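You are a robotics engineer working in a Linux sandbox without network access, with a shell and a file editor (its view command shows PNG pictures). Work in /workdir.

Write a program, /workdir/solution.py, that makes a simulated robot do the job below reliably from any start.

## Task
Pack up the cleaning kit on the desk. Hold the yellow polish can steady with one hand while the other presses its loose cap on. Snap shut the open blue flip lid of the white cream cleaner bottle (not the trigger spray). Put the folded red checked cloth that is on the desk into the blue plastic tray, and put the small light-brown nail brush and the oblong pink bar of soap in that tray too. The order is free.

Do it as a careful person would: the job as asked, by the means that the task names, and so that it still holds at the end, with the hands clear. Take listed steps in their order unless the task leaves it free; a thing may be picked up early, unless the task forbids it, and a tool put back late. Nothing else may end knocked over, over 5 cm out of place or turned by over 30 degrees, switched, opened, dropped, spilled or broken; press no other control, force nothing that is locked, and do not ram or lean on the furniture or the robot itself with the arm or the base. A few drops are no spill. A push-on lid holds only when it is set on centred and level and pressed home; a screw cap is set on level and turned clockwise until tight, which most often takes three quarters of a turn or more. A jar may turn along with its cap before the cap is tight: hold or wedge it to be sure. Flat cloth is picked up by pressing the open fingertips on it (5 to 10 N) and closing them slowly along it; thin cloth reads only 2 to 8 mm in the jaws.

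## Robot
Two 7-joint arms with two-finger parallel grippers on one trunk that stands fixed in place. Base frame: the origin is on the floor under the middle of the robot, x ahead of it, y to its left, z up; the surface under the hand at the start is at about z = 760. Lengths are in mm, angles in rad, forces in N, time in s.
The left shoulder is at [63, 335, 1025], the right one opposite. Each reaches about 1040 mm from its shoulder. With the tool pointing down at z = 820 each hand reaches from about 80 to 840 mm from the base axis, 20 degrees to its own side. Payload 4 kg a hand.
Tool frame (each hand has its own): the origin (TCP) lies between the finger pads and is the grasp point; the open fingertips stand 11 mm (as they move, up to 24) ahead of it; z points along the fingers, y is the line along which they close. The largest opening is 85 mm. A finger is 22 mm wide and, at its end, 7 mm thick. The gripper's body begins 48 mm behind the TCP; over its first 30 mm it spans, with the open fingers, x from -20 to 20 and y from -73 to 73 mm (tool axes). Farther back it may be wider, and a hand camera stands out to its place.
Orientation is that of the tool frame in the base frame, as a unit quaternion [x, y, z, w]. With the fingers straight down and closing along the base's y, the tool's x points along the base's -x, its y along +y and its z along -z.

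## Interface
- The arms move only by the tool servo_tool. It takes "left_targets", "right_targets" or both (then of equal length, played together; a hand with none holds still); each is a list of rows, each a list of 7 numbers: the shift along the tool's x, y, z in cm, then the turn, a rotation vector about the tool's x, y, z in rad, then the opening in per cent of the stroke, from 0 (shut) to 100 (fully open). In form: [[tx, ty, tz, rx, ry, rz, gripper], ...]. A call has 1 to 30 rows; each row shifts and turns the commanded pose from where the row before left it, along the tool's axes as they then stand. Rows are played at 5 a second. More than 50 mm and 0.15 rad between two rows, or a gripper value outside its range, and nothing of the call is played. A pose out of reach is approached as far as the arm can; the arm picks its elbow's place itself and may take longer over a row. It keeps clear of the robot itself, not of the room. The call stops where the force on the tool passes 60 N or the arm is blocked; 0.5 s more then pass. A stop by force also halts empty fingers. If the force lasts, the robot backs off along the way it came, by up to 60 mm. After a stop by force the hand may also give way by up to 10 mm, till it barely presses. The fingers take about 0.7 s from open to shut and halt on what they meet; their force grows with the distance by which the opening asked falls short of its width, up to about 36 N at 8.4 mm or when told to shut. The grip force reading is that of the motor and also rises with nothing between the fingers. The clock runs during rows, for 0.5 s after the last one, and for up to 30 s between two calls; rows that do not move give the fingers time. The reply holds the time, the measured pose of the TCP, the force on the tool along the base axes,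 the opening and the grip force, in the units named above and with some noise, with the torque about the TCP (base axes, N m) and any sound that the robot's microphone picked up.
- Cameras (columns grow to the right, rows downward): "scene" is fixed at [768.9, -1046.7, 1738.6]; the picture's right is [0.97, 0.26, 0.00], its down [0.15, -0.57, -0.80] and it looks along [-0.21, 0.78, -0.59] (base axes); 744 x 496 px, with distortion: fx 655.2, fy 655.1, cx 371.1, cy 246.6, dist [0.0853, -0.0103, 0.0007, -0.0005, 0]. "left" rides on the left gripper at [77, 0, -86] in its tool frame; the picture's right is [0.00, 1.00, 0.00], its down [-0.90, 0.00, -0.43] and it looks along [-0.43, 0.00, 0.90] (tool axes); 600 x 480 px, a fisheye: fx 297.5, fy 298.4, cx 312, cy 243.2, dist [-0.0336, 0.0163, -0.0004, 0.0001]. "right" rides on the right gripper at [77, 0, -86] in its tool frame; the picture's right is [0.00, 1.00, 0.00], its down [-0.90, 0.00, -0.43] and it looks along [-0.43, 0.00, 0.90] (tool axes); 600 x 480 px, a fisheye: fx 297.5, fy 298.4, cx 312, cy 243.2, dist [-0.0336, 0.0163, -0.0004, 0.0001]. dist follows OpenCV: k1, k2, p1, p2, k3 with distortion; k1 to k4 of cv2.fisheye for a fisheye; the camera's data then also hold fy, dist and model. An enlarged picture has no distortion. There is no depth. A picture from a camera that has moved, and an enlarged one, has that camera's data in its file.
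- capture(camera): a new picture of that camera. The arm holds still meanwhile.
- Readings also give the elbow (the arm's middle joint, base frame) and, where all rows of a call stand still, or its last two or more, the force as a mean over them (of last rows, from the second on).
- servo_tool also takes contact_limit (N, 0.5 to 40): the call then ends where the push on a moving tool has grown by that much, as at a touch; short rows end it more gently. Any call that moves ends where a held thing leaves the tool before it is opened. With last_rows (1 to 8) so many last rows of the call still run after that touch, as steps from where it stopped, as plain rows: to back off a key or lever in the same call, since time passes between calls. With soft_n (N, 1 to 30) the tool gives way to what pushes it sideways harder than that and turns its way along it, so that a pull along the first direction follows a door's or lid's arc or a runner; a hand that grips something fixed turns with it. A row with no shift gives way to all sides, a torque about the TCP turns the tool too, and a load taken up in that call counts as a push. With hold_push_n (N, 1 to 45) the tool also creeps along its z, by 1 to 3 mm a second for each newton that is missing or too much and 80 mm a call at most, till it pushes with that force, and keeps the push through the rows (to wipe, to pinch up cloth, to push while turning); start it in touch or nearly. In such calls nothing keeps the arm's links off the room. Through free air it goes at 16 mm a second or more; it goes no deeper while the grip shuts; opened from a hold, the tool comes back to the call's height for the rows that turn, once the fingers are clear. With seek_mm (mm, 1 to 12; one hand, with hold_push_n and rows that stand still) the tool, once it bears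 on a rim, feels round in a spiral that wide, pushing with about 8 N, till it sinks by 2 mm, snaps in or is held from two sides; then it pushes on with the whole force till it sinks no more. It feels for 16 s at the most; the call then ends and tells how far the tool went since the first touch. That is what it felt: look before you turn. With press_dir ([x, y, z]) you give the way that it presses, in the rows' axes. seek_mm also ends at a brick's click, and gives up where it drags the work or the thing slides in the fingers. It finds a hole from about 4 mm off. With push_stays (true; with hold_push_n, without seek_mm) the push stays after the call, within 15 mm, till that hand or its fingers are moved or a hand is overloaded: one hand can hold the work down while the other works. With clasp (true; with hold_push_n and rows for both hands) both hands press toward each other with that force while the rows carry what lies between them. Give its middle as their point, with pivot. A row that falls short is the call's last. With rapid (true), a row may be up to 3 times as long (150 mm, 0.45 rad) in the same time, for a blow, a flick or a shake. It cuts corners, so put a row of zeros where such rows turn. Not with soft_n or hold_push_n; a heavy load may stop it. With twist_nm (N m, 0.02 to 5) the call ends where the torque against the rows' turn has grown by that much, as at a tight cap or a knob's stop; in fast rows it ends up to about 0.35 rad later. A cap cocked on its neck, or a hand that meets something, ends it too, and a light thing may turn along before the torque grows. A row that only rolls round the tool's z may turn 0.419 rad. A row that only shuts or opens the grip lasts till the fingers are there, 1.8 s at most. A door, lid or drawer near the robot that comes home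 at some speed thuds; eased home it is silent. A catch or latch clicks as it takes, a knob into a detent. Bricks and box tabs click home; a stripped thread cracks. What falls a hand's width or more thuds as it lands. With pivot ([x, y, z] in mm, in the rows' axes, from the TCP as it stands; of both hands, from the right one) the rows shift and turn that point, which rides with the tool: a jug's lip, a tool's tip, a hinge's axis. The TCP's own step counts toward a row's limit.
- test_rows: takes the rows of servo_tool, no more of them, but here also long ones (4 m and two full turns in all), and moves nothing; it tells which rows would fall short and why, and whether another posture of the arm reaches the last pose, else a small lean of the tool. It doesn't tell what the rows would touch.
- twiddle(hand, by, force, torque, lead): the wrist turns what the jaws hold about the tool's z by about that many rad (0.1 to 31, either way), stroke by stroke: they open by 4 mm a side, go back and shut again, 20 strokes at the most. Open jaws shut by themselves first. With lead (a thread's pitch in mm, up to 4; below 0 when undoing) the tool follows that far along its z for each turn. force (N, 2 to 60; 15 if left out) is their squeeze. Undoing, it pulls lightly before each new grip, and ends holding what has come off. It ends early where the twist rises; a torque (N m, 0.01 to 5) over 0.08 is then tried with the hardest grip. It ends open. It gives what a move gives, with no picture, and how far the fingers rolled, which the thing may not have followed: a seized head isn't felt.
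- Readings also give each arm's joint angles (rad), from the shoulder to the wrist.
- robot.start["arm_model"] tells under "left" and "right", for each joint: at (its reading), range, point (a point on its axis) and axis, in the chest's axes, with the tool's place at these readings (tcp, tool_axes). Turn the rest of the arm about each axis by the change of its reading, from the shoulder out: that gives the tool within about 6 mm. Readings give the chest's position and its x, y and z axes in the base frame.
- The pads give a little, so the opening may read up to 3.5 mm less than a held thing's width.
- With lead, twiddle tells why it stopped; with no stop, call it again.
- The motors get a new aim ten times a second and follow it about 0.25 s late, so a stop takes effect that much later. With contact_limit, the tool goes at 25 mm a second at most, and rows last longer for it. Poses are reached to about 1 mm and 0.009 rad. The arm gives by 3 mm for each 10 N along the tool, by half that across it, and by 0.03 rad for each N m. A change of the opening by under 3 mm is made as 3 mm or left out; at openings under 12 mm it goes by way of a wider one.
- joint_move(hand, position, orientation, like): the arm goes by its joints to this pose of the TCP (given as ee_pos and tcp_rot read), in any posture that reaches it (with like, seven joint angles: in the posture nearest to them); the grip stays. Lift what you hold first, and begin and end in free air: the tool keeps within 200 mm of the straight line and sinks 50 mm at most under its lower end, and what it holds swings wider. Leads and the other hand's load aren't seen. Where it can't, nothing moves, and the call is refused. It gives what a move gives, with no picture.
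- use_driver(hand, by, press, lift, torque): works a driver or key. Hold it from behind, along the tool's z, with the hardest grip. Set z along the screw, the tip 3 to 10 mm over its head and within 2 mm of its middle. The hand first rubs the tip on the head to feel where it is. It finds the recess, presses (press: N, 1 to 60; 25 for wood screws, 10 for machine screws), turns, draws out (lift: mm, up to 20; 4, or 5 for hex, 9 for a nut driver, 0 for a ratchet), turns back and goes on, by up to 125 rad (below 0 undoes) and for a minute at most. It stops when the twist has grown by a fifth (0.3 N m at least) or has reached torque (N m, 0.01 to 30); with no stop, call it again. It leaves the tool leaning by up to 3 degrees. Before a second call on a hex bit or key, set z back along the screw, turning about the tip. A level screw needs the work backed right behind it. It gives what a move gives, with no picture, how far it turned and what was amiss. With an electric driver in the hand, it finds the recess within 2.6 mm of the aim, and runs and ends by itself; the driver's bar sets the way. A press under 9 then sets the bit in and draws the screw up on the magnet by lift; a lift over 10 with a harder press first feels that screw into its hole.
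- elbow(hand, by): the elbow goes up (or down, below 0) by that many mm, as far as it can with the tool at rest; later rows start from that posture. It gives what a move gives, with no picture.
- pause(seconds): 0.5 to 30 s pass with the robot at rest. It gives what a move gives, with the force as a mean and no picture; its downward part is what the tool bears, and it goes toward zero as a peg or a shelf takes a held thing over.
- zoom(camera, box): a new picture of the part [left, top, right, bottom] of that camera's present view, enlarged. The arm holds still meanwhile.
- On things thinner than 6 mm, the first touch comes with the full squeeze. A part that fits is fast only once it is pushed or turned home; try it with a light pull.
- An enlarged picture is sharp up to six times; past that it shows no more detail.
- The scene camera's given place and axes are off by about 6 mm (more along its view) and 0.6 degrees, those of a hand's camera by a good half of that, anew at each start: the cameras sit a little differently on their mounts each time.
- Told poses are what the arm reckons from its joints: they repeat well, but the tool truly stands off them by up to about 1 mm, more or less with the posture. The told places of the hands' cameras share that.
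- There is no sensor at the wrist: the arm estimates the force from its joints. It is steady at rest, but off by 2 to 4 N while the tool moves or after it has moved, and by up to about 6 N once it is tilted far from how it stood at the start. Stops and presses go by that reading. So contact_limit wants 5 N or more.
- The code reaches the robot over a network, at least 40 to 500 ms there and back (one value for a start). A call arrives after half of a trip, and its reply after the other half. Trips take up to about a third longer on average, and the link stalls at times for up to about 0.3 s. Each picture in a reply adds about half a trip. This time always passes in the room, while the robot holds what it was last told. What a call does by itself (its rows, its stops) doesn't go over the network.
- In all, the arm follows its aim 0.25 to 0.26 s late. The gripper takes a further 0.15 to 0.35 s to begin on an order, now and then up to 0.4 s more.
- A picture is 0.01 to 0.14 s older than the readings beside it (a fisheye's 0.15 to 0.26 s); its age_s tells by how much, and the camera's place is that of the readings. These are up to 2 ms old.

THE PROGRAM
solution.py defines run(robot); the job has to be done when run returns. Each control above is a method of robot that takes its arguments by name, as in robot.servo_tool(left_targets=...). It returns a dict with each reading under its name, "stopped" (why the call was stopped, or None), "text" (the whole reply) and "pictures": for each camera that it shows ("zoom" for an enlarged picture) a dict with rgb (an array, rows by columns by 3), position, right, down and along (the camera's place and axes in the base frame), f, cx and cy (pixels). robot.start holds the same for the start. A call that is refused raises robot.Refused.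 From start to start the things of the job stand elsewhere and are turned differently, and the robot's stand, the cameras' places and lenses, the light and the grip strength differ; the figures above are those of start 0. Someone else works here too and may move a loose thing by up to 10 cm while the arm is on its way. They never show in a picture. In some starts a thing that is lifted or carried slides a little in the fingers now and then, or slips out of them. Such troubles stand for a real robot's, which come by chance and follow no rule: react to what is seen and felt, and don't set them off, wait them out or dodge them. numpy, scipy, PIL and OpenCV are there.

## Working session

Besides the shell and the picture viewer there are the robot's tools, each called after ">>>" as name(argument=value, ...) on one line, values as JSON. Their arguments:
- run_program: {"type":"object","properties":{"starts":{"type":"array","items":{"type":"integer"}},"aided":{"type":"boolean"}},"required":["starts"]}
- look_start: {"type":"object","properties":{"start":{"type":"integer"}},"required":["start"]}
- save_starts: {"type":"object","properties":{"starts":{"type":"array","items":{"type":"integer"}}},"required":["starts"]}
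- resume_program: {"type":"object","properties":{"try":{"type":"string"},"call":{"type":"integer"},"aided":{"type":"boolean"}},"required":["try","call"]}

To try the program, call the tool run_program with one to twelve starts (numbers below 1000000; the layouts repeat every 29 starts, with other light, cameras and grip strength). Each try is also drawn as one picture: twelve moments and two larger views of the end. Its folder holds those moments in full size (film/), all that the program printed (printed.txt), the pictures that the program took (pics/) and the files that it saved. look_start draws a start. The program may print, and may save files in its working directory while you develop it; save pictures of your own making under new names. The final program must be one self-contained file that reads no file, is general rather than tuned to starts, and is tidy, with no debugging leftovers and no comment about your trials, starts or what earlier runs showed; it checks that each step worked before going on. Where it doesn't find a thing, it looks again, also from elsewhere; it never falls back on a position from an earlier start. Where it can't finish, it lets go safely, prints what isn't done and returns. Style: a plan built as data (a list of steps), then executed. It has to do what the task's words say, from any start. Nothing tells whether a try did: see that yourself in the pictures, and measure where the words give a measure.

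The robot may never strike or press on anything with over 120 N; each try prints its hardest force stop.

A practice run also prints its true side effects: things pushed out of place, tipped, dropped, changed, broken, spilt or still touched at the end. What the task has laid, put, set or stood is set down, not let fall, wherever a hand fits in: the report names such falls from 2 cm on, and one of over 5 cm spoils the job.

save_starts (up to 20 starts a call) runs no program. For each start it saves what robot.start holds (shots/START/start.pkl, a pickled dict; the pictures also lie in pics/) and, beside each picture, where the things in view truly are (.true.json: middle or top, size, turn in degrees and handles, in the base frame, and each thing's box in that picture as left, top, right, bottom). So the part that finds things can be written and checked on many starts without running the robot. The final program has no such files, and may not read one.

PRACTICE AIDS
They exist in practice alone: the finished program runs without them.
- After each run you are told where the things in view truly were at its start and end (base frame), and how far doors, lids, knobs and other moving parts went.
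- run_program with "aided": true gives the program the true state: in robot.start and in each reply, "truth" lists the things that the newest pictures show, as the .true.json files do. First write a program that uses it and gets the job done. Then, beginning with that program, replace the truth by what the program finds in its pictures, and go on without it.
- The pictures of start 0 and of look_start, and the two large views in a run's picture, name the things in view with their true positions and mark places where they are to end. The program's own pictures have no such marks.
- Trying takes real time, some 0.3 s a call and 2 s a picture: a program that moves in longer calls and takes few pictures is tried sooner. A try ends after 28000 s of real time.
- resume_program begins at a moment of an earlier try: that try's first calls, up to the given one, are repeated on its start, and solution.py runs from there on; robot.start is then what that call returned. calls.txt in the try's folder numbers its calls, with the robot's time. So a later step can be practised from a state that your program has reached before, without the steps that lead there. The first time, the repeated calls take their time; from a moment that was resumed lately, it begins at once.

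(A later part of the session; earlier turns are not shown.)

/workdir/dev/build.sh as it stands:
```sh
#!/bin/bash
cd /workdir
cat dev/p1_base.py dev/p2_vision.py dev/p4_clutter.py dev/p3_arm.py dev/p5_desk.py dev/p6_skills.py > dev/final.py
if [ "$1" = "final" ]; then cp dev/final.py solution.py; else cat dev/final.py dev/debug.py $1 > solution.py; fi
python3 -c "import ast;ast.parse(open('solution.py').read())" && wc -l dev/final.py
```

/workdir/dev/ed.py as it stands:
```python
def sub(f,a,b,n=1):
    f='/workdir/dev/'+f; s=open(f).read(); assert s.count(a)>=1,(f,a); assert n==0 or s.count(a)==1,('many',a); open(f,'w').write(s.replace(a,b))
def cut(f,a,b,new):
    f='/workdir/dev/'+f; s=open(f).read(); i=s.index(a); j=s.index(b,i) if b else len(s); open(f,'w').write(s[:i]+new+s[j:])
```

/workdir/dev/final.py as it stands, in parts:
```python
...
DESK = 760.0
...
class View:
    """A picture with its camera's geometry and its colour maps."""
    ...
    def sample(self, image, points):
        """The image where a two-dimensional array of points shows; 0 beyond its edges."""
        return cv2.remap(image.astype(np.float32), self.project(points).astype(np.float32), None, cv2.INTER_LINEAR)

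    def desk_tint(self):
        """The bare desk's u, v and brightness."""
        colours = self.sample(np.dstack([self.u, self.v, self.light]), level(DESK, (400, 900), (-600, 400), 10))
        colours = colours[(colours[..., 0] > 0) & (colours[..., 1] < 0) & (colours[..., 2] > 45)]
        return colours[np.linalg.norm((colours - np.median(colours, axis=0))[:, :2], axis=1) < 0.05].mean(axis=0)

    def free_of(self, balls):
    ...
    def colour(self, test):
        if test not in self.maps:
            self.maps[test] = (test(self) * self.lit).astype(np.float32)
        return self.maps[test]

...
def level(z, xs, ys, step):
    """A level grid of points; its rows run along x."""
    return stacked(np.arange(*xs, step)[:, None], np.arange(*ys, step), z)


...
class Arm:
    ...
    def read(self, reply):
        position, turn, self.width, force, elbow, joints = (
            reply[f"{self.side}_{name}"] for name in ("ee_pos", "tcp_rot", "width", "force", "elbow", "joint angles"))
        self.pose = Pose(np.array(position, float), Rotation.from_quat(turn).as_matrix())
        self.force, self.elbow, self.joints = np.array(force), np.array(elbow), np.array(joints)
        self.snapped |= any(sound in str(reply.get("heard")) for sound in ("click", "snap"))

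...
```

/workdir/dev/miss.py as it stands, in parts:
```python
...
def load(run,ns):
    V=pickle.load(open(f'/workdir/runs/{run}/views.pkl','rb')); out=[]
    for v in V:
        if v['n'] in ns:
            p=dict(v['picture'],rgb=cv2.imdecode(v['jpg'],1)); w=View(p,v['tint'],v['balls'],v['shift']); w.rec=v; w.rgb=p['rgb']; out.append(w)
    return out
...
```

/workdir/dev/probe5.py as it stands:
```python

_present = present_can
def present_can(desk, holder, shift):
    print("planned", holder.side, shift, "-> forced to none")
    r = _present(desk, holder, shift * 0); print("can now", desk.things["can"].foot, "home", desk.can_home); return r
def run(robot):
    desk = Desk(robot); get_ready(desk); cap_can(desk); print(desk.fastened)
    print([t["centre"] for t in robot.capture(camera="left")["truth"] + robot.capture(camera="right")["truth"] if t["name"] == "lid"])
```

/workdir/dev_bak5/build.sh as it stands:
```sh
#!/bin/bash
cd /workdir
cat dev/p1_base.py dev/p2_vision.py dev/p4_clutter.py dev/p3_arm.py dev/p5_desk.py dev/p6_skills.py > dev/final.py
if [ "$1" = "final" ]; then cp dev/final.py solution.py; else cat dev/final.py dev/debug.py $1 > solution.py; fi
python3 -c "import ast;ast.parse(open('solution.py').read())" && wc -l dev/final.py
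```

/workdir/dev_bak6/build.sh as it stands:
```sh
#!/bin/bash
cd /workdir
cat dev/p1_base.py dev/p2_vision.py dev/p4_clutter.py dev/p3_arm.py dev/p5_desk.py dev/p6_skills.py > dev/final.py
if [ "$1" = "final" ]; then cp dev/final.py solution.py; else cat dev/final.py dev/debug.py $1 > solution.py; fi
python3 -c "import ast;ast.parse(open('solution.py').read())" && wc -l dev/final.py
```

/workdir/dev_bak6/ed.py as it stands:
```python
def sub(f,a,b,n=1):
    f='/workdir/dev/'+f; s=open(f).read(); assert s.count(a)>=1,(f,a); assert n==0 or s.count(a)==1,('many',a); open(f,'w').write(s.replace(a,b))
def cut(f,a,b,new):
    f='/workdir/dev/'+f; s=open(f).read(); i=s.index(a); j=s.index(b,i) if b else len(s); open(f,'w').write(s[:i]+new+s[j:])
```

```bash
cd /workdir && ls runs/040_start628/pics | tr '\n' ' '; tail -17 runs/040_start628/calls.txt | tr '\n' ';'; python3 - <<'E'
import cv2,glob,json,sys,numpy as np
sys.path.insert(0,'/workdir/dev')
from final import *
ims=[]
for run in ('040_start628','039_start628'):
    fs=[f for f in sorted(glob.glob(f'/workdir/runs/{run}/pics/*.png')) if 'scene' not in f and not f.split('/')[-1].startswith('000')][:4]
    for f in fs:
        im=cv2.imread(f); j=json.load(open(f[:-3]+'json')); v=View(dict(j,rgb=im[...,::-1]),tint=np.array([0,0,100.]))
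        c=v.sample(np.dstack([v.u,v.v,v.light]),level(DESK,(400,900),(-600,400),10)).reshape(-1,3); k=(c[:,0]>0)&(c[:,1]<0)&(c[:,2]>45)
        print(f[14:],np.round(j['position']),np.round(np.median(c,0),3),k.sum(),len(c))
        ims.append(cv2.resize(im,(350,280),interpolation=cv2.INTER_AREA))
cv2.imwrite('/workdir/view/a.png',np.vstack([np.hstack(ims[:4]),np.hstack(ims[4:8])]))
E
```

```text
151_right.json 151_right.png 152_left.json 152_left.png 154_left.json 154_left.png 156_right.json 156_right.png 158_right.json 158_right.png 160_left.json 160_left.png 163_right.json 163_right.png 165_left.json 165_left.png 117 250.3 s joint_move;118 252.9 s joint_move;119 258.6 s joint_move;120 258.7 s capture;121 259.2 s capture;122 261.9 s servo_tool;123 262.0 s capture;124 264.9 s servo_tool;125 265.0 s capture;126 268.9 s servo_tool;127 269.0 s capture;128 271.3 s servo_tool;129 271.4 s capture;130 274.2 s servo_tool;131 274.3 s capture;132 277.3 s servo_tool;133 277.4 s capture;040_start628/pics/151_right.png [ 452. -339. 1245.] [  0.127  -0.245 118.779] 4363 5000
040_start628/pics/152_left.png [ 452.  119. 1245.] [-3.000e-02 -1.190e-01  1.439e+02] 132 5000
040_start628/pics/154_left.png [ 669.  302. 1241.] [-3.30000e-02 -8.20000e-02  1.44752e+02] 146 5000
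040_start628/pics/156_right.png [ 668. -137. 1240.] [ 1.25000e-01 -2.33000e-01  1.33796e+02] 4095 5000
039_start628/pics/150_right.png [ 452. -339. 1245.] [ 1.25000e-01 -2.36000e-01  1.42711e+02] 4365 5000
039_start628/pics/151_left.png [ 453.  119. 1244.] [-3.00000e-02 -1.19000e-01  1.33661e+02] 132 5000
039_start628/pics/153_left.png [ 667.  301. 1243.] [-3.30000e-02 -8.30000e-02  1.31641e+02] 145 5000
039_start628/pics/156_right.png [ 668. -136. 1240.] [ 1.24000e-01 -2.32000e-01  1.34724e+02] 4107 5000
```

View /workdir/view/a.png

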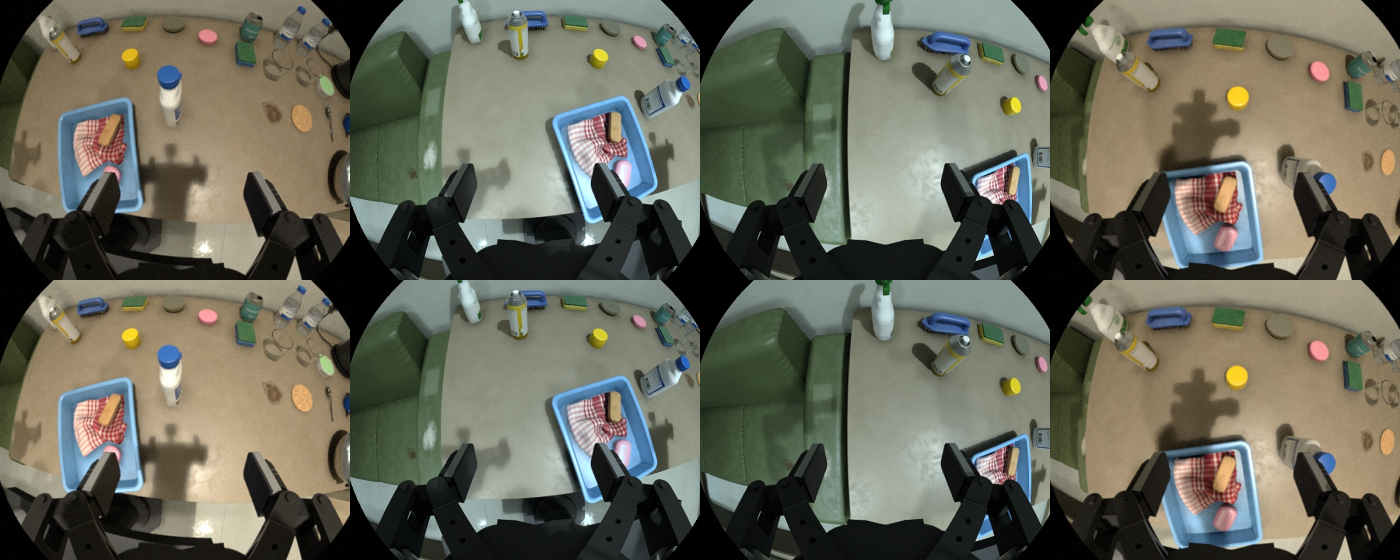

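```bash
cd /workdir && python3 - <<'E'
exec(open('/workdir/dev/ed.py').read())
sub('p2_vision.py','''        """The bare desk's u, v and brightness."""
''','''        """The bare desk's u, v and brightness: its colour is the commonest where the desk is."""
''')
sub('p2_vision.py','''        colours = colours[(colours[..., 0] > 0) & (colours[..., 1] < 0) & (colours[..., 2] > 45)]
        return colours[np.linalg.norm((colours - np.median(colours, axis=0))[:, :2], axis=1) < 0.05].mean(axis=0)
''','''        colours = colours[colours[..., 2] > 0.35 * np.median(colours[..., 2])]
        apart = cdist(colours[::10, :2], colours[:, :2])
        return colours[apart[np.argmax((apart < 0.025).sum(axis=1))] < 0.05].mean(axis=0)
''')
E
dev/build.sh final
cat > dev/tints.py <<'E'
import cv2,glob,json,sys,numpy as np
sys.path.insert(0,'/workdir/dev')
from final import *
rows=[]
for d in sorted(glob.glob('/workdir/runs/0*_start*')):
    for side,want in (('right',[452,-339,1245]),('left',[452,119,1245])):
        for f in sorted(glob.glob(f'{d}/pics/*_{side}.json'))[:3]:
            j=json.load(open(f))
            if np.linalg.norm(np.subtract(j['position'],want))<25:
                v=View(dict(j,rgb=cv2.imread(f[:-4]+'png')[...,::-1]))
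                c=v.sample(np.dstack([v.u+v.tint[0],v.v+v.tint[1],v.light]),level(DESK,(400,900),(-600,400),10)); c=c[(c[...,0]>0)&(c[...,1]<0)&(c[...,2]>45)]
                old=c[np.linalg.norm((c-np.median(c,0))[:,:2],axis=1)<.05].mean(0)
                rows.append((d[14:],side,*v.tint,*(old-v.tint),len(c))); break
A=np.array([r[2:] for r in rows],float); print(len(A)); print(np.round(np.nanpercentile(A,[0,2,10,50,90,98,100],axis=0),3))
for r in rows:
    if not (abs(r[5])<.006 and abs(r[6])<.006): print(r[:2],np.round(r[2:],3))
E
python3 -W ignore dev/tints.py 2>&1 | sed 's/e+0[0-9]//g' | head -40
```

```text
1802 dev/final.py
332
[[-3.00000e-02 -2.79000e-01  1.07550 -1.00000e-03 -5.00000e-01
  -3.05080  1.32000]
 [ 4.00000e-02 -2.59000e-01  1.15296 -0.00000 -1.00000e-03
  -6.66000e-01  3.28154]
 [ 6.20000e-02 -2.41000e-01  1.21999 -0.00000 -1.00000e-03
  -2.61000e-01  3.48000]
 [ 1.04000e-01 -1.95000e-01  1.35980  0.00000  0.00000
   7.00000e-03  3.79100]
 [ 1.42000e-01 -1.52000e-01  1.54352  0.00000  1.00000e-03
   3.85000e-01  4.08680]
 [ 1.73000e-01 -1.24000e-01  1.64694  1.00000e-03  1.00000e-03
   7.11000e-01  4.24198]
 [ 1.97000e-01 -1.04000e-01  1.93126  4.70000e-02  2.00000e-03
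   1.27600  4.36500]]
('019_start45', 'right') [-1.00000e-02 -1.15000e-01  1.24416  2.40000e-02 -2.70000e-02
 -2.59360  4.73000]
('038_start628', 'left') [-2.80000e-02 -1.22000e-01  1.48299  4.20000e-02 -4.70000e-02
 -3.05080  2.05000]
('039_start628', 'left') [-3.00000e-02 -1.22000e-01  1.34589  4.70000e-02 -5.00000e-01
  8.84000e-01  1.32000]
('040_start628', 'left') [-3.00000e-02 -1.22000e-01  1.45039          nan          nan
          nan  1.32000]
```

>>> save_starts(starts=[700,701,702,703,704,705,706,707,708,709,710,711,712,713,714,715,716,717,718,719])

```text
shots/700: start.pkl, pics/000_scene.true.json, pics/000_right.true.json, pics/000_left.true.json
shots/701: start.pkl, pics/000_scene.true.json, pics/000_right.true.json, pics/000_left.true.json
shots/702: start.pkl, pics/000_scene.true.json, pics/000_right.true.json, pics/000_left.true.json
shots/703: start.pkl, pics/000_scene.true.json, pics/000_right.true.json, pics/000_left.true.json
shots/704: start.pkl, pics/000_scene.true.json, pics/000_right.true.json, pics/000_left.true.json
shots/705: start.pkl, pics/000_scene.true.json, pics/000_right.true.json, pics/000_left.true.json
shots/706: start.pkl, pics/000_scene.true.json, pics/000_right.true.json, pics/000_left.true.json
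shots/707: start.pkl, pics/000_scene.true.json, pics/000_right.true.json, pics/000_left.true.json
shots/708: start.pkl, pics/000_scene.true.json, pics/000_right.true.json, pics/000_left.true.json
shots/709: start.pkl, pics/000_scene.true.json, pics/000_right.true.json, pics/000_left.true.json
shots/710: start.pkl, pics/000_scene.true.json, pics/000_right.true.json, pics/000_left.true.json
shots/711: start.pkl, pics/000_scene.true.json, pics/000_right.true.json, pics/000_left.true.json
shots/712: start.pkl, pics/000_scene.true.json, pics/000_right.true.json, pics/000_left.true.json
shots/713: start.pkl, pics/000_scene.true.json, pics/000_right.true.json, pics/000_left.true.json
shots/714: start.pkl, pics/000_scene.true.json, pics/000_right.true.json, pics/000_left.true.json
shots/715: start.pkl, pics/000_scene.true.json, pics/000_right.true.json, pics/000_left.true.json
shots/716: start.pkl, pics/000_scene.true.json, pics/000_right.true.json, pics/000_left.true.json
shots/717: start.pkl, pics/000_scene.true.json, pics/000_right.true.json, pics/000_left.true.json
shots/718: start.pkl, pics/000_scene.true.json, pics/000_right.true.json, pics/000_left.true.json
shots/719: start.pkl, pics/000_scene.true.json, pics/000_right.true.json, pics/000_left.true.json
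```

```bash
cd /workdir && ls shots/700 shots/700/pics; cat dev/final.py dev/probe5.py > solution.py
```

```text
shots/700:
pics
start.pkl

shots/700/pics:
000_left.json
000_left.png
000_left.true.json
000_right.json
000_right.png
000_right.true.json
000_scene.json
000_scene.png
000_scene.true.json
```

>>> resume_program(try="038_start628", call=117, aided=true)

```text
start 628: the program ran to its end; ended at 369 s after 52 calls; force stops 0; side effects: none; picture: runs/042_start628/film.png
truly, at the start (base frame, mm): furniture polish can middle [845.0, 128.0, 857.0], turned 99.0 degrees; cream cleaner flip lid middle [620.0, -280.0, 987.0], turned to 80.0 degrees (shut 0.0, open 150.0); checked cloth middle [518.0, 227.0, 765.0], its own corners [[615.0, 131.0, 761.0], [603.0, 131.0, 768.0], [618.0, 173.0, 766.0], [614.0, 148.0, 764.0]], 25% lying open; blue plastic tray middle [469.0, -95.0, 790.0], turned 104.0 degrees; nail brush middle [869.0, -39.0, 777.0], turned -40.0 degrees; bar of soap middle [691.0, 283.0, 775.0], turned 29.0 degrees
truly, at the end (base frame, mm): furniture polish can middle [846.0, 128.0, 857.0], turned 100.0 degrees; cream cleaner flip lid middle [620.0, -300.0, 970.0], turned to -0.0 degrees (shut 0.0, open 150.0); checked cloth middle [506.0, -81.0, 776.0], its own corners [[500.0, -156.0, 765.0], [501.0, -151.0, 768.0], [474.0, -172.0, 767.0], [487.0, -172.0, 766.0]], 19% lying open; blue plastic tray middle [469.0, -95.0, 790.0], turned 104.0 degrees; nail brush middle [550.0, -129.0, 789.0], turned -17.0 degrees; bar of soap middle [411.0, -140.0, 779.0], turned -17.0 degrees; lid middle [846.0, 128.0, 950.0], turned -45.0 degrees; scrubbing brush middle [990.0, 97.0, 802.0], turned 88.0 degrees; spray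 bottle trigger middle [944.0, 294.0, 985.0], turned to -0.0 degrees (shut 0.0, open 20.0); spray bottle middle [980.0, 300.0, 895.0], turned 10.0 degrees; sponge middle [1000.0, -100.0, 776.0]; cream cleaner middle [620.0, -300.0, 863.0], turned 0.0 degrees; wax tin's lid middle [990.0, -260.0, 782.0], turned -90.0 degrees
truly, parts that move: cream cleaner flip lid turns from 0 (shut) to 150 (open) degrees: 80 at the start, -0 to 80 on the way, -0 at the end; spray bottle trigger turns from 0 (shut) to 20 (open) degrees: -0 at the start, -0 to -0 on the way, -0 at the end
planned right [0. 0. 0.] -> forced to none
can now [701.9 129.  760. ] home [842.2 127.4 760. ]
{'can'}
[[846.0, 128.0, 950.0], [846.0, 128.0, 950.0]]
```

>>> save_starts(starts=[720,721,722,723,724,725,726,727,728,729,730,731,732,733,734,735,736,737,738,739])

```text
shots/720: start.pkl, pics/000_scene.true.json, pics/000_right.true.json, pics/000_left.true.json
shots/721: start.pkl, pics/000_scene.true.json, pics/000_right.true.json, pics/000_left.true.json
shots/722: start.pkl, pics/000_scene.true.json, pics/000_right.true.json, pics/000_left.true.json
shots/723: start.pkl, pics/000_scene.true.json, pics/000_right.true.json, pics/000_left.true.json
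shots/724: start.pkl, pics/000_scene.true.json, pics/000_right.true.json, pics/000_left.true.json
shots/725: start.pkl, pics/000_scene.true.json, pics/000_right.true.json, pics/000_left.true.json
shots/726: start.pkl, pics/000_scene.true.json, pics/000_right.true.json, pics/000_left.true.json
shots/727: start.pkl, pics/000_scene.true.json, pics/000_right.true.json, pics/000_left.true.json
shots/728: start.pkl, pics/000_scene.true.json, pics/000_right.true.json, pics/000_left.true.json
shots/729: start.pkl, pics/000_scene.true.json, pics/000_right.true.json, pics/000_left.true.json
shots/730: start.pkl, pics/000_scene.true.json, pics/000_right.true.json, pics/000_left.true.json
shots/731: start.pkl, pics/000_scene.true.json, pics/000_right.true.json, pics/000_left.true.json
shots/732: start.pkl, pics/000_scene.true.json, pics/000_right.true.json, pics/000_left.true.json
shots/733: start.pkl, pics/000_scene.true.json, pics/000_right.true.json, pics/000_left.true.json
shots/734: start.pkl, pics/000_scene.true.json, pics/000_right.true.json, pics/000_left.true.json
shots/735: start.pkl, pics/000_scene.true.json, pics/000_right.true.json, pics/000_left.true.json
shots/736: start.pkl, pics/000_scene.true.json, pics/000_right.true.json, pics/000_left.true.json
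shots/737: start.pkl, pics/000_scene.true.json, pics/000_right.true.json, pics/000_left.true.json
shots/738: start.pkl, pics/000_scene.true.json, pics/000_right.true.json, pics/000_left.true.json
shots/739: start.pkl, pics/000_scene.true.json, pics/000_right.true.json, pics/000_left.true.json
```

>>> save_starts(starts=[740,741,742,743,744,745,746,747,748,749,750,751,752,753,754,755,756,757,758,759])

```text
shots/740: start.pkl, pics/000_scene.true.json, pics/000_right.true.json, pics/000_left.true.json
shots/741: start.pkl, pics/000_scene.true.json, pics/000_right.true.json, pics/000_left.true.json
shots/742: start.pkl, pics/000_scene.true.json, pics/000_right.true.json, pics/000_left.true.json
shots/743: start.pkl, pics/000_scene.true.json, pics/000_right.true.json, pics/000_left.true.json
shots/744: start.pkl, pics/000_scene.true.json, pics/000_right.true.json, pics/000_left.true.json
shots/745: start.pkl, pics/000_scene.true.json, pics/000_right.true.json, pics/000_left.true.json
shots/746: start.pkl, pics/000_scene.true.json, pics/000_right.true.json, pics/000_left.true.json
shots/747: start.pkl, pics/000_scene.true.json, pics/000_right.true.json, pics/000_left.true.json
shots/748: start.pkl, pics/000_scene.true.json, pics/000_right.true.json, pics/000_left.true.json
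shots/749: start.pkl, pics/000_scene.true.json, pics/000_right.true.json, pics/000_left.true.json
shots/750: start.pkl, pics/000_scene.true.json, pics/000_right.true.json, pics/000_left.true.json
shots/751: start.pkl, pics/000_scene.true.json, pics/000_right.true.json, pics/000_left.true.json
shots/752: start.pkl, pics/000_scene.true.json, pics/000_right.true.json, pics/000_left.true.json
shots/753: start.pkl, pics/000_scene.true.json, pics/000_right.true.json, pics/000_left.true.json
shots/754: start.pkl, pics/000_scene.true.json, pics/000_right.true.json, pics/000_left.true.json
shots/755: start.pkl, pics/000_scene.true.json, pics/000_right.true.json, pics/000_left.true.json
shots/756: start.pkl, pics/000_scene.true.json, pics/000_right.true.json, pics/000_left.true.json
shots/757: start.pkl, pics/000_scene.true.json, pics/000_right.true.json, pics/000_left.true.json
shots/758: start.pkl, pics/000_scene.true.json, pics/000_right.true.json, pics/000_left.true.json
shots/759: start.pkl, pics/000_scene.true.json, pics/000_right.true.json, pics/000_left.true.json
```

>>> save_starts(starts=[760,761,762,763,764,765,766,767,768,769,770,771,772,773,774,775,776,777,778,779])

```text
shots/760: start.pkl, pics/000_scene.true.json, pics/000_right.true.json, pics/000_left.true.json
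shots/761: start.pkl, pics/000_scene.true.json, pics/000_right.true.json, pics/000_left.true.json
shots/762: start.pkl, pics/000_scene.true.json, pics/000_right.true.json, pics/000_left.true.json
shots/763: start.pkl, pics/000_scene.true.json, pics/000_right.true.json, pics/000_left.true.json
shots/764: start.pkl, pics/000_scene.true.json, pics/000_right.true.json, pics/000_left.true.json
shots/765: start.pkl, pics/000_scene.true.json, pics/000_right.true.json, pics/000_left.true.json
shots/766: start.pkl, pics/000_scene.true.json, pics/000_right.true.json, pics/000_left.true.json
shots/767: start.pkl, pics/000_scene.true.json, pics/000_right.true.json, pics/000_left.true.json
shots/768: start.pkl, pics/000_scene.true.json, pics/000_right.true.json, pics/000_left.true.json
shots/769: start.pkl, pics/000_scene.true.json, pics/000_right.true.json, pics/000_left.true.json
shots/770: start.pkl, pics/000_scene.true.json, pics/000_right.true.json, pics/000_left.true.json
shots/771: start.pkl, pics/000_scene.true.json, pics/000_right.true.json, pics/000_left.true.json
shots/772: start.pkl, pics/000_scene.true.json, pics/000_right.true.json, pics/000_left.true.json
shots/773: start.pkl, pics/000_scene.true.json, pics/000_right.true.json, pics/000_left.true.json
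shots/774: start.pkl, pics/000_scene.true.json, pics/000_right.true.json, pics/000_left.true.json
shots/775: start.pkl, pics/000_scene.true.json, pics/000_right.true.json, pics/000_left.true.json
shots/776: start.pkl, pics/000_scene.true.json, pics/000_right.true.json, pics/000_left.true.json
shots/777: start.pkl, pics/000_scene.true.json, pics/000_right.true.json, pics/000_left.true.json
shots/778: start.pkl, pics/000_scene.true.json, pics/000_right.true.json, pics/000_left.true.json
shots/779: start.pkl, pics/000_scene.true.json, pics/000_right.true.json, pics/000_left.true.json
```

>>> save_starts(starts=[780,781,782,783,784,785,786,787,788,789,790,791,792,793,794,795,796,797,798,799])

```text
shots/780: start.pkl, pics/000_scene.true.json, pics/000_right.true.json, pics/000_left.true.json
shots/781: start.pkl, pics/000_scene.true.json, pics/000_right.true.json, pics/000_left.true.json
shots/782: start.pkl, pics/000_scene.true.json, pics/000_right.true.json, pics/000_left.true.json
shots/783: start.pkl, pics/000_scene.true.json, pics/000_right.true.json, pics/000_left.true.json
shots/784: start.pkl, pics/000_scene.true.json, pics/000_right.true.json, pics/000_left.true.json
shots/785: start.pkl, pics/000_scene.true.json, pics/000_right.true.json, pics/000_left.true.json
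shots/786: start.pkl, pics/000_scene.true.json, pics/000_right.true.json, pics/000_left.true.json
shots/787: start.pkl, pics/000_scene.true.json, pics/000_right.true.json, pics/000_left.true.json
shots/788: start.pkl, pics/000_scene.true.json, pics/000_right.true.json, pics/000_left.true.json
shots/789: start.pkl, pics/000_scene.true.json, pics/000_right.true.json, pics/000_left.true.json
shots/790: start.pkl, pics/000_scene.true.json, pics/000_right.true.json, pics/000_left.true.json
shots/791: start.pkl, pics/000_scene.true.json, pics/000_right.true.json, pics/000_left.true.json
shots/792: start.pkl, pics/000_scene.true.json, pics/000_right.true.json, pics/000_left.true.json
shots/793: start.pkl, pics/000_scene.true.json, pics/000_right.true.json, pics/000_left.true.json
shots/794: start.pkl, pics/000_scene.true.json, pics/000_right.true.json, pics/000_left.true.json
shots/795: start.pkl, pics/000_scene.true.json, pics/000_right.true.json, pics/000_left.true.json
shots/796: start.pkl, pics/000_scene.true.json, pics/000_right.true.json, pics/000_left.true.json
shots/797: start.pkl, pics/000_scene.true.json, pics/000_right.true.json, pics/000_left.true.json
shots/798: start.pkl, pics/000_scene.true.json, pics/000_right.true.json, pics/000_left.true.json
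shots/799: start.pkl, pics/000_scene.true.json, pics/000_right.true.json, pics/000_left.true.json
```

```bash
cd /workdir && dev/build.sh final && cp solution.py final_v4.py; cat > dev/extremes.py <<'E'
import cv2,json,sys,numpy as np
sys.path.insert(0,'/workdir/dev')
from final import *
rows=[]
for s in range(700,800):
    for side in ('left','right'):
        f=f'/workdir/shots/{s}/pics/000_{side}'; im=cv2.imread(f+'.png')[...,::-1]; v=View(dict(json.load(open(f+'.json')),rgb=im))
        g=im.mean(2).astype(np.float32); m=v.colour(desk_brown)>.9; grain=np.median(np.abs(g-cv2.GaussianBlur(g,(0,0),1.5))[m])
        sharp=np.percentile(np.abs(cv2.Laplacian(cv2.GaussianBlur(g,(0,0),.6),cv2.CV_32F)),99.5)/v.tint[2]
        rows.append((s,side[0],*v.tint,grain,sharp))
A=np.array([r[2:] for r in rows])
for i,n in enumerate(('u','v','light','grain','sharp')):
    o=np.argsort(A[:,i]); print(n,'med %.2f'%np.median(A[:,i]),'| low',*['%d%s %.2f'%(*rows[j][:2],A[j,i]) for j in o[:3]],'| high',*['%d%s %.2f'%(*rows[j][:2],A[j,i]) for j in o[::-1][:3]])
E
python3 dev/extremes.py
```

```text
1802 dev/final.py
u med 0.10 | low 744l 0.02 750l 0.03 737r 0.03 | high 730l 0.21 777r 0.19 735r 0.18
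v med -0.20 | low 777r -0.30 725r -0.29 725l -0.29 | high 704l -0.09 723l -0.11 743r -0.12
light med 137.53 | low 767l 92.33 790l 111.91 772l 113.84 | high 753r 184.34 753l 179.92 743l 171.20
grain med 0.91 | low 776l 0.51 798l 0.52 783r 0.54 | high 766l 1.83 713l 1.77 730l 1.75
sharp med 0.30 | low 787r 0.16 796l 0.16 740l 0.17 | high 741r 0.52 781r 0.49 765r 0.49
```

```bash
cd /workdir && cmp solution.py final_v4.py && echo same && wc -l solution.py && python3 -m py_compile solution.py && echo ok
```

```text
same
1802 solution.py
ok
```

>>> run_program(starts=[744,730,777,725,704,767,753,766,787,741], aided=false)

```text
start 744: the program ran to its end; ended at 352 s after 145 calls; force stops 0; side effects: none; picture: runs/047_start744/film.png
truly, at the start (base frame, mm): furniture polish can middle [845.0, 128.0, 857.0], turned 99.0 degrees; cream cleaner flip lid middle [620.0, -280.0, 987.0], turned to 80.0 degrees (shut 0.0, open 150.0); checked cloth middle [518.0, 227.0, 765.0], its own corners [[615.0, 131.0, 761.0], [603.0, 131.0, 768.0], [618.0, 173.0, 766.0], [614.0, 148.0, 764.0]], 25% lying open; blue plastic tray middle [469.0, -95.0, 790.0], turned 104.0 degrees; nail brush middle [869.0, -39.0, 777.0], turned -40.0 degrees; bar of soap middle [691.0, 283.0, 775.0], turned 29.0 degrees; cream cleaner middle [620.0, -300.0, 863.0], turned 0.0 degrees
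truly, at the end (base frame, mm): furniture polish can middle [846.0, 127.0, 857.0], turned 99.0 degrees; cream cleaner flip lid middle [620.0, -300.0, 970.0], turned to -0.0 degrees (shut 0.0, open 150.0); checked cloth middle [516.0, -78.0, 779.0], its own corners [[503.0, -149.0, 765.0], [505.0, -146.0, 767.0], [467.0, -155.0, 775.0], [465.0, -156.0, 766.0]], 18% lying open; blue plastic tray middle [469.0, -95.0, 790.0], turned 104.0 degrees; nail brush middle [420.0, -54.0, 784.0], turned 89.0 degrees; bar of soap middle [401.0, -142.0, 779.0], turned -15.0 degrees; cream cleaner middle [620.0, -300.0, 863.0], turned 0.0 degrees
truly, parts that move: cream cleaner flip lid turns from 0 (shut) to 150 (open) degrees: 80 at the start, -0 to 80 on the way, -0 at the end; spray bottle trigger turns from 0 (shut) to 20 (open) degrees: -0 at the start, -0 to -0 on the way, -0 at the end
All done.

start 730: the program ran to its end; ended at 339 s after 136 calls; force stops 0; side effects: none; picture: runs/047_start730/film.png
truly, at the start (base frame, mm): furniture polish can middle [924.0, 212.0, 857.0], turned 145.0 degrees; cream cleaner flip lid middle [670.0, -230.0, 987.0], turned to 80.0 degrees (shut 0.0, open 150.0); checked cloth middle [568.0, 277.0, 765.0], its own corners [[665.0, 181.0, 761.0], [653.0, 181.0, 768.0], [668.0, 223.0, 766.0], [664.0, 198.0, 764.0]], 25% lying open; blue plastic tray middle [567.0, -35.0, 790.0], turned 96.0 degrees; nail brush middle [788.0, 29.0, 777.0], turned 76.0 degrees; bar of soap middle [843.0, 371.0, 775.0], turned 13.0 degrees; cream cleaner middle [670.0, -250.0, 863.0], turned 0.0 degrees
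truly, at the end (base frame, mm): furniture polish can middle [926.0, 212.0, 857.0], turned 145.0 degrees; cream cleaner flip lid middle [670.0, -250.0, 970.0], turned to -0.0 degrees (shut 0.0, open 150.0); checked cloth middle [517.0, -41.0, 783.0], its own corners [[510.0, -116.0, 765.0], [509.0, -114.0, 766.0], [474.0, -121.0, 766.0], [474.0, -124.0, 765.0]], 15% lying open; blue plastic tray middle [567.0, -35.0, 790.0], turned 96.0 degrees; nail brush middle [638.0, 25.0, 781.0], turned 51.0 degrees; bar of soap middle [648.0, -63.0, 779.0], turned -24.0 degrees; cream cleaner middle [670.0, -250.0, 863.0], turned 0.0 degrees
truly, parts that move: cream cleaner flip lid turns from 0 (shut) to 150 (open) degrees: 80 at the start, -0 to 80 on the way, -0 at the end; spray bottle trigger turns from 0 (shut) to 20 (open) degrees: -0 at the start, -0 to -0 on the way, -0 at the end
All done.

start 777: the program ran to its end; ended at 335 s after 135 calls; force stops 0; side effects: none; picture: runs/047_start777/film.png
truly, at the start (base frame, mm): furniture polish can middle [866.0, 14.0, 857.0], turned -108.0 degrees; cream cleaner flip lid middle [620.0, -280.0, 987.0], turned to 80.0 degrees (shut 0.0, open 150.0); checked cloth middle [518.0, 227.0, 765.0], its own corners [[615.0, 131.0, 761.0], [603.0, 131.0, 768.0], [618.0, 173.0, 766.0], [614.0, 148.0, 764.0]], 25% lying open; blue plastic tray middle [568.0, -73.0, 790.0], turned 4.0 degrees; nail brush middle [644.0, 343.0, 777.0], turned 96.0 degrees; bar of soap middle [804.0, 358.0, 775.0], turned 137.0 degrees
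truly, at the end (base frame, mm): furniture polish can middle [866.0, 15.0, 857.0], turned -108.0 degrees; cream cleaner flip lid middle [620.0, -300.0, 970.0], turned to -0.0 degrees (shut 0.0, open 150.0); checked cloth middle [563.0, -30.0, 778.0], its own corners [[657.0, -15.0, 769.0], [640.0, -101.0, 768.0], [659.0, -54.0, 777.0], [655.0, -77.0, 766.0]], 17% lying open; blue plastic tray middle [568.0, -73.0, 790.0], turned 4.0 degrees; nail brush middle [520.0, -139.0, 781.0], turned -176.0 degrees; bar of soap middle [623.0, -146.0, 779.0], turned 155.0 degrees; cream cleaner middle [620.0, -300.0, 863.0], turned 0.0 degrees
truly, parts that move: cream cleaner flip lid turns from 0 (shut) to 150 (open) degrees: 80 at the start, -0 to 80 on the way, -0 at the end; spray bottle trigger turns from 0 (shut) to 20 (open) degrees: -0 at the start, -0 to -0 on the way, -0 at the end
All done.

start 725: the program ran to its end; ended at 297 s after 131 calls; force stops 0; side effects: none; picture: runs/047_start725/film.png
truly, at the start (base frame, mm): furniture polish can middle [682.0, -107.0, 857.0], turned 76.0 degrees; cream cleaner flip lid middle [570.0, -330.0, 987.0], turned to 80.0 degrees (shut 0.0, open 150.0); checked cloth middle [468.0, 177.0, 765.0], its own corners [[565.0, 81.0, 761.0], [553.0, 81.0, 768.0], [568.0, 123.0, 766.0], [564.0, 98.0, 764.0]], 25% lying open; blue plastic tray middle [443.0, -113.0, 790.0], turned -68.0 degrees; nail brush middle [795.0, 96.0, 777.0], turned 132.0 degrees; bar of soap middle [743.0, 220.0, 775.0], turned -20.0 degrees; cream cleaner middle [570.0, -350.0, 863.0], turned 0.0 degrees
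truly, at the end (base frame, mm): furniture polish can middle [683.0, -107.0, 857.0], turned 76.0 degrees; cream cleaner flip lid middle [570.0, -350.0, 970.0], turned to -0.0 degrees (shut 0.0, open 150.0); checked cloth middle [484.0, -94.0, 780.0], its own corners [[463.0, -193.0, 765.0], [457.0, -177.0, 772.0], [467.0, -185.0, 770.0], [439.0, -186.0, 765.0]], 17% lying open; blue plastic tray middle [443.0, -113.0, 790.0], turned -68.0 degrees; nail brush middle [352.0, -94.0, 781.0], turned 82.0 degrees; bar of soap middle [383.0, -182.0, 779.0], turned -128.0 degrees; cream cleaner middle [570.0, -350.0, 863.0], turned 0.0 degrees; lid middle [683.0, -107.0, 950.0], turned -106.0 degrees; spray bottle trigger middle [894.0, 244.0, 985.0], turned to -0.0 degrees (shut 0.0, open 20.0)
truly, parts that move: cream cleaner flip lid turns from 0 (shut) to 150 (open) degrees: 80 at the start, -0 to 80 on the way, -0 at the end; spray bottle trigger turns from 0 (shut) to 20 (open) degrees: -0 at the start, -0 to -0 on the way, -0 at the end; left desk drawer slides from 0 (shut) to 380 (open) mm: 0 at the start, 0 to 0 on the way, 0 at the end
All done.

start 704: the program ran to its end; ended at 346 s after 149 calls; force stops 0; side effects: none; picture: runs/047_start704/film.png
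truly, at the start (base frame, mm): furniture polish can middle [732.0, -226.0, 857.0], turned -81.0 degrees; cream cleaner flip lid middle [570.0, -280.0, 987.0], turned to 80.0 degrees (shut 0.0, open 150.0); checked cloth middle [468.0, 227.0, 765.0], its own corners [[565.0, 131.0, 761.0], [553.0, 131.0, 768.0], [568.0, 173.0, 766.0], [564.0, 148.0, 764.0]], 25% lying open; blue plastic tray middle [503.0, -97.0, 790.0], turned -7.0 degrees; nail brush middle [756.0, 148.0, 777.0], turned 93.0 degrees; bar of soap middle [782.0, 266.0, 775.0], turned 15.0 degrees
truly, at the end (base frame, mm): furniture polish can middle [731.0, -227.0, 857.0], turned -82.0 degrees; cream cleaner flip lid middle [570.0, -300.0, 970.0], turned to -0.0 degrees (shut 0.0, open 150.0); checked cloth middle [506.0, -56.0, 780.0], its own corners [[574.0, -92.0, 765.0], [566.0, -99.0, 767.0], [574.0, -119.0, 799.0], [575.0, -130.0, 786.0]], 17% lying open; blue plastic tray middle [503.0, -97.0, 790.0], turned -7.0 degrees; nail brush middle [446.0, -156.0, 781.0], turned 158.0 degrees; bar of soap middle [546.0, -180.0, 779.0], turned -51.0 degrees; cream cleaner middle [570.0, -300.0, 863.0], turned 0.0 degrees; lid middle [731.0, -227.0, 950.0], turned 19.0 degrees; spray bottle trigger middle [894.0, 294.0, 985.0], turned to -0.0 degrees (shut 0.0, open 20.0); tumbler middle [770.0, -630.0, 806.0], turned 0.0 degrees
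truly, parts that move: cream cleaner flip lid turns from 0 (shut) to 150 (open) degrees: 80 at the start, -0 to 80 on the way, -0 at the end; spray bottle trigger turns from 0 (shut) to 20 (open) degrees: -0 at the start, -0 to -0 on the way, -0 at the end
All done.

start 767: the program ran to its end; ended at 308 s after 133 calls; force stops 0; side effects: none; picture: runs/047_start767/film.png
truly, at the start (base frame, mm): furniture polish can middle [737.0, 276.0, 857.0], turned -100.0 degrees; cream cleaner flip lid middle [620.0, -230.0, 987.0], turned to 80.0 degrees (shut 0.0, open 150.0); checked cloth middle [518.0, 277.0, 765.0], its own corners [[615.0, 181.0, 761.0], [603.0, 181.0, 768.0], [618.0, 223.0, 766.0], [614.0, 198.0, 764.0]], 25% lying open; blue plastic tray middle [417.0, 7.0, 790.0], turned -2.0 degrees; nail brush middle [849.0, -9.0, 777.0], turned -166.0 degrees; bar of soap middle [891.0, 214.0, 775.0], turned 22.0 degrees; cream cleaner middle [620.0, -250.0, 863.0], turned 0.0 degrees
truly, at the end (base frame, mm): furniture polish can middle [737.0, 277.0, 857.0], turned -99.0 degrees; cream cleaner flip lid middle [620.0, -250.0, 970.0], turned to -0.0 degrees (shut 0.0, open 150.0); checked cloth middle [413.0, 56.0, 780.0], its own corners [[479.0, 26.0, 765.0], [475.0, 29.0, 767.0], [476.0, -8.0, 766.0], [483.0, -6.0, 765.0]], 17% lying open; blue plastic tray middle [417.0, 7.0, 790.0], turned -2.0 degrees; nail brush middle [373.0, -19.0, 786.0], turned -19.0 degrees; bar of soap middle [435.0, -73.0, 779.0], turned -136.0 degrees; lid middle [737.0, 277.0, 950.0], turned -45.0 degrees; cream cleaner middle [620.0, -250.0, 863.0], turned 0.0 degrees; coaster middle [660.0, -690.0, 763.0], turned 0.0 degrees;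 spray bottle trigger middle [944.0, 344.0, 985.0], turned to -0.0 degrees (shut 0.0, open 20.0)
truly, parts that move: cream cleaner flip lid turns from 0 (shut) to 150 (open) degrees: 80 at the start, -0 to 80 on the way, -0 at the end; spray bottle trigger turns from 0 (shut) to 20 (open) degrees: -0 at the start, -0 to -0 on the way, -0 at the end
All done.

start 753: the program ran to its end; ended at 297 s after 136 calls; force stops 0; side effects: none; picture: runs/047_start753/film.png
truly, at the start (base frame, mm): furniture polish can middle [936.0, 182.0, 857.0], turned 154.0 degrees; cream cleaner flip lid middle [670.0, -280.0, 987.0], turned to 80.0 degrees (shut 0.0, open 150.0); checked cloth middle [568.0, 227.0, 765.0], its own corners [[665.0, 131.0, 761.0], [653.0, 131.0, 768.0], [668.0, 173.0, 766.0], [664.0, 148.0, 764.0]], 25% lying open; blue plastic tray middle [552.0, -13.0, 790.0], turned 86.0 degrees; nail brush middle [849.0, 28.0, 777.0], turned 36.0 degrees; bar of soap middle [907.0, 302.0, 775.0], turned -50.0 degrees; cream cleaner middle [670.0, -300.0, 863.0], turned 0.0 degrees
truly, at the end (base frame, mm): furniture polish can middle [936.0, 182.0, 857.0], turned 154.0 degrees; cream cleaner flip lid middle [670.0, -300.0, 970.0], turned to -0.0 degrees (shut 0.0, open 150.0); checked cloth middle [496.0, -4.0, 783.0], its own corners [[489.0, -104.0, 772.0], [458.0, -48.0, 765.0], [426.0, -57.0, 769.0], [424.0, -26.0, 765.0]], 16% lying open; blue plastic tray middle [552.0, -13.0, 790.0], turned 86.0 degrees; nail brush middle [625.0, -71.0, 781.0], turned -64.0 degrees; bar of soap middle [633.0, 34.0, 779.0], turned 40.0 degrees; cream cleaner middle [670.0, -300.0, 863.0], turned 0.0 degrees
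truly, parts that move: cream cleaner flip lid turns from 0 (shut) to 150 (open) degrees: 80 at the start, -0 to 80 on the way, -0 at the end; spray bottle trigger turns from 0 (shut) to 20 (open) degrees: -0 at the start, -0 to -0 on the way, -0 at the end
All done.

start 766: the program ran to its end; ended at 365 s after 139 calls; force stops 0; side effects: none; picture: runs/047_start766/film.png
truly, at the start (base frame, mm): furniture polish can middle [710.0, 241.0, 857.0], turned 176.0 degrees; cream cleaner flip lid middle [570.0, -230.0, 987.0], turned to 80.0 degrees (shut 0.0, open 150.0); checked cloth middle [468.0, 277.0, 765.0], its own corners [[565.0, 181.0, 761.0], [553.0, 181.0, 768.0], [568.0, 223.0, 766.0], [564.0, 198.0, 764.0]], 25% lying open; blue plastic tray middle [431.0, -13.0, 790.0], turned -63.0 degrees; nail brush middle [804.0, 339.0, 777.0], turned -65.0 degrees; bar of soap middle [736.0, 140.0, 775.0], turned -6.0 degrees; cream cleaner middle [570.0, -250.0, 863.0], turned 0.0 degrees
truly, at the end (base frame, mm): furniture polish can middle [710.0, 241.0, 857.0], turned 176.0 degrees; cream cleaner flip lid middle [570.0, -250.0, 970.0], turned to -0.0 degrees (shut 0.0, open 150.0); checked cloth middle [474.0, 11.0, 781.0], its own corners [[522.0, -78.0, 769.0], [436.0, -84.0, 768.0], [475.0, -88.0, 771.0], [454.0, -93.0, 765.0]], 16% lying open; blue plastic tray middle [431.0, -13.0, 790.0], turned -63.0 degrees; nail brush middle [331.0, 8.0, 781.0], turned 161.0 degrees; bar of soap middle [370.0, -65.0, 779.0], turned 14.0 degrees; lid middle [710.0, 241.0, 950.0], turned 60.0 degrees; cream cleaner middle [570.0, -250.0, 863.0], turned 0.0 degrees; spray bottle trigger middle [894.0, 344.0, 985.0], turned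 to -0.0 degrees (shut 0.0, open 20.0); tumbler middle [770.0, -580.0, 806.0], turned 0.0 degrees; coaster middle [610.0, -690.0, 763.0], turned 0.0 degrees
truly, parts that move: cream cleaner flip lid turns from 0 (shut) to 150 (open) degrees: 80 at the start, -0 to 80 on the way, -0 at the end; spray bottle trigger turns from 0 (shut) to 20 (open) degrees: -0 at the start, -0 to -0 on the way, -0 at the end; left desk drawer slides from 0 (shut) to 380 (open) mm: 0 at the start, 0 to 0 on the way, 0 at the end
All done.

start 787: the program ran to its end; ended at 334 s after 130 calls; force stops 0; side effects: none; picture: runs/047_start787/film.png
truly, at the start (base frame, mm): furniture polish can middle [798.0, 111.0, 857.0], turned -116.0 degrees; cream cleaner flip lid middle [570.0, -280.0, 987.0], turned to 80.0 degrees (shut 0.0, open 150.0); checked cloth middle [468.0, 227.0, 765.0], its own corners [[565.0, 131.0, 761.0], [553.0, 131.0, 768.0], [568.0, 173.0, 766.0], [564.0, 148.0, 764.0]], 25% lying open; blue plastic tray middle [483.0, -66.0, 790.0], turned 168.0 degrees; nail brush middle [722.0, 5.0, 777.0], turned -56.0 degrees; bar of soap middle [769.0, 200.0, 775.0], turned -178.0 degrees; cream cleaner middle [570.0, -300.0, 863.0], turned 0.0 degrees
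truly, at the end (base frame, mm): furniture polish can middle [798.0, 111.0, 857.0], turned -116.0 degrees; cream cleaner flip lid middle [570.0, -300.0, 970.0], turned to -0.0 degrees (shut 0.0, open 150.0); checked cloth middle [488.0, -21.0, 780.0], its own corners [[558.0, -61.0, 765.0], [551.0, -50.0, 765.0], [537.0, -99.0, 779.0], [534.0, -103.0, 769.0]], 18% lying open; blue plastic tray middle [483.0, -66.0, 790.0], turned 169.0 degrees; nail brush middle [415.0, -130.0, 781.0], turned -42.0 degrees; bar of soap middle [504.0, -150.0, 779.0], turned 109.0 degrees; cream cleaner middle [570.0, -300.0, 863.0], turned 0.0 degrees; tumbler middle [770.0, -630.0, 806.0], turned 0.0 degrees
truly, parts that move: cream cleaner flip lid turns from 0 (shut) to 150 (open) degrees: 80 at the start, -0 to 80 on the way, -0 at the end; spray bottle trigger turns from 0 (shut) to 20 (open) degrees: -0 at the start, -0 to -0 on the way, -0 at the end
All done.

start 741: the program ran to its end; ended at 293 s after 131 calls; force stops 0; side effects: none; picture: runs/047_start741/film.png
truly, at the start (base frame, mm): furniture polish can middle [847.0, -73.0, 857.0], turned -43.0 degrees; cream cleaner flip lid middle [570.0, -280.0, 987.0], turned to 80.0 degrees (shut 0.0, open 150.0); checked cloth middle [468.0, 227.0, 765.0], its own corners [[565.0, 131.0, 761.0], [553.0, 131.0, 768.0], [568.0, 173.0, 766.0], [564.0, 148.0, 764.0]], 25% lying open; blue plastic tray middle [503.0, -94.0, 790.0], turned -79.0 degrees; nail brush middle [661.0, 162.0, 777.0], turned -171.0 degrees; bar of soap middle [687.0, 292.0, 775.0], turned 58.0 degrees; cream cleaner middle [570.0, -300.0, 863.0], turned 0.0 degrees
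truly, at the end (base frame, mm): furniture polish can middle [848.0, -74.0, 857.0], turned -43.0 degrees; cream cleaner flip lid middle [570.0, -300.0, 970.0], turned to 0.0 degrees (shut 0.0, open 150.0); checked cloth middle [452.0, -106.0, 779.0], its own corners [[423.0, -187.0, 765.0], [424.0, -182.0, 768.0], [401.0, -179.0, 768.0], [409.0, -188.0, 765.0]], 17% lying open; blue plastic tray middle [503.0, -94.0, 790.0], turned -79.0 degrees; nail brush middle [554.0, -133.0, 782.0], turned 87.0 degrees; bar of soap middle [570.0, -47.0, 779.0], turned -19.0 degrees; cream cleaner middle [570.0, -300.0, 863.0], turned 0.0 degrees; spray bottle trigger middle [894.0, 294.0, 985.0], turned to -0.0 degrees (shut 0.0, open 20.0); tumbler middle [770.0, -630.0, 806.0], turned 0.0 degrees
truly, parts that move: cream cleaner flip lid turns from 0 (shut) to 150 (open) degrees: 80 at the start, 0 to 80 on the way, 0 at the end; spray bottle trigger turns from 0 (shut) to 20 (open) degrees: -0 at the start, -0 to -0 on the way, -0 at the end
All done.
```

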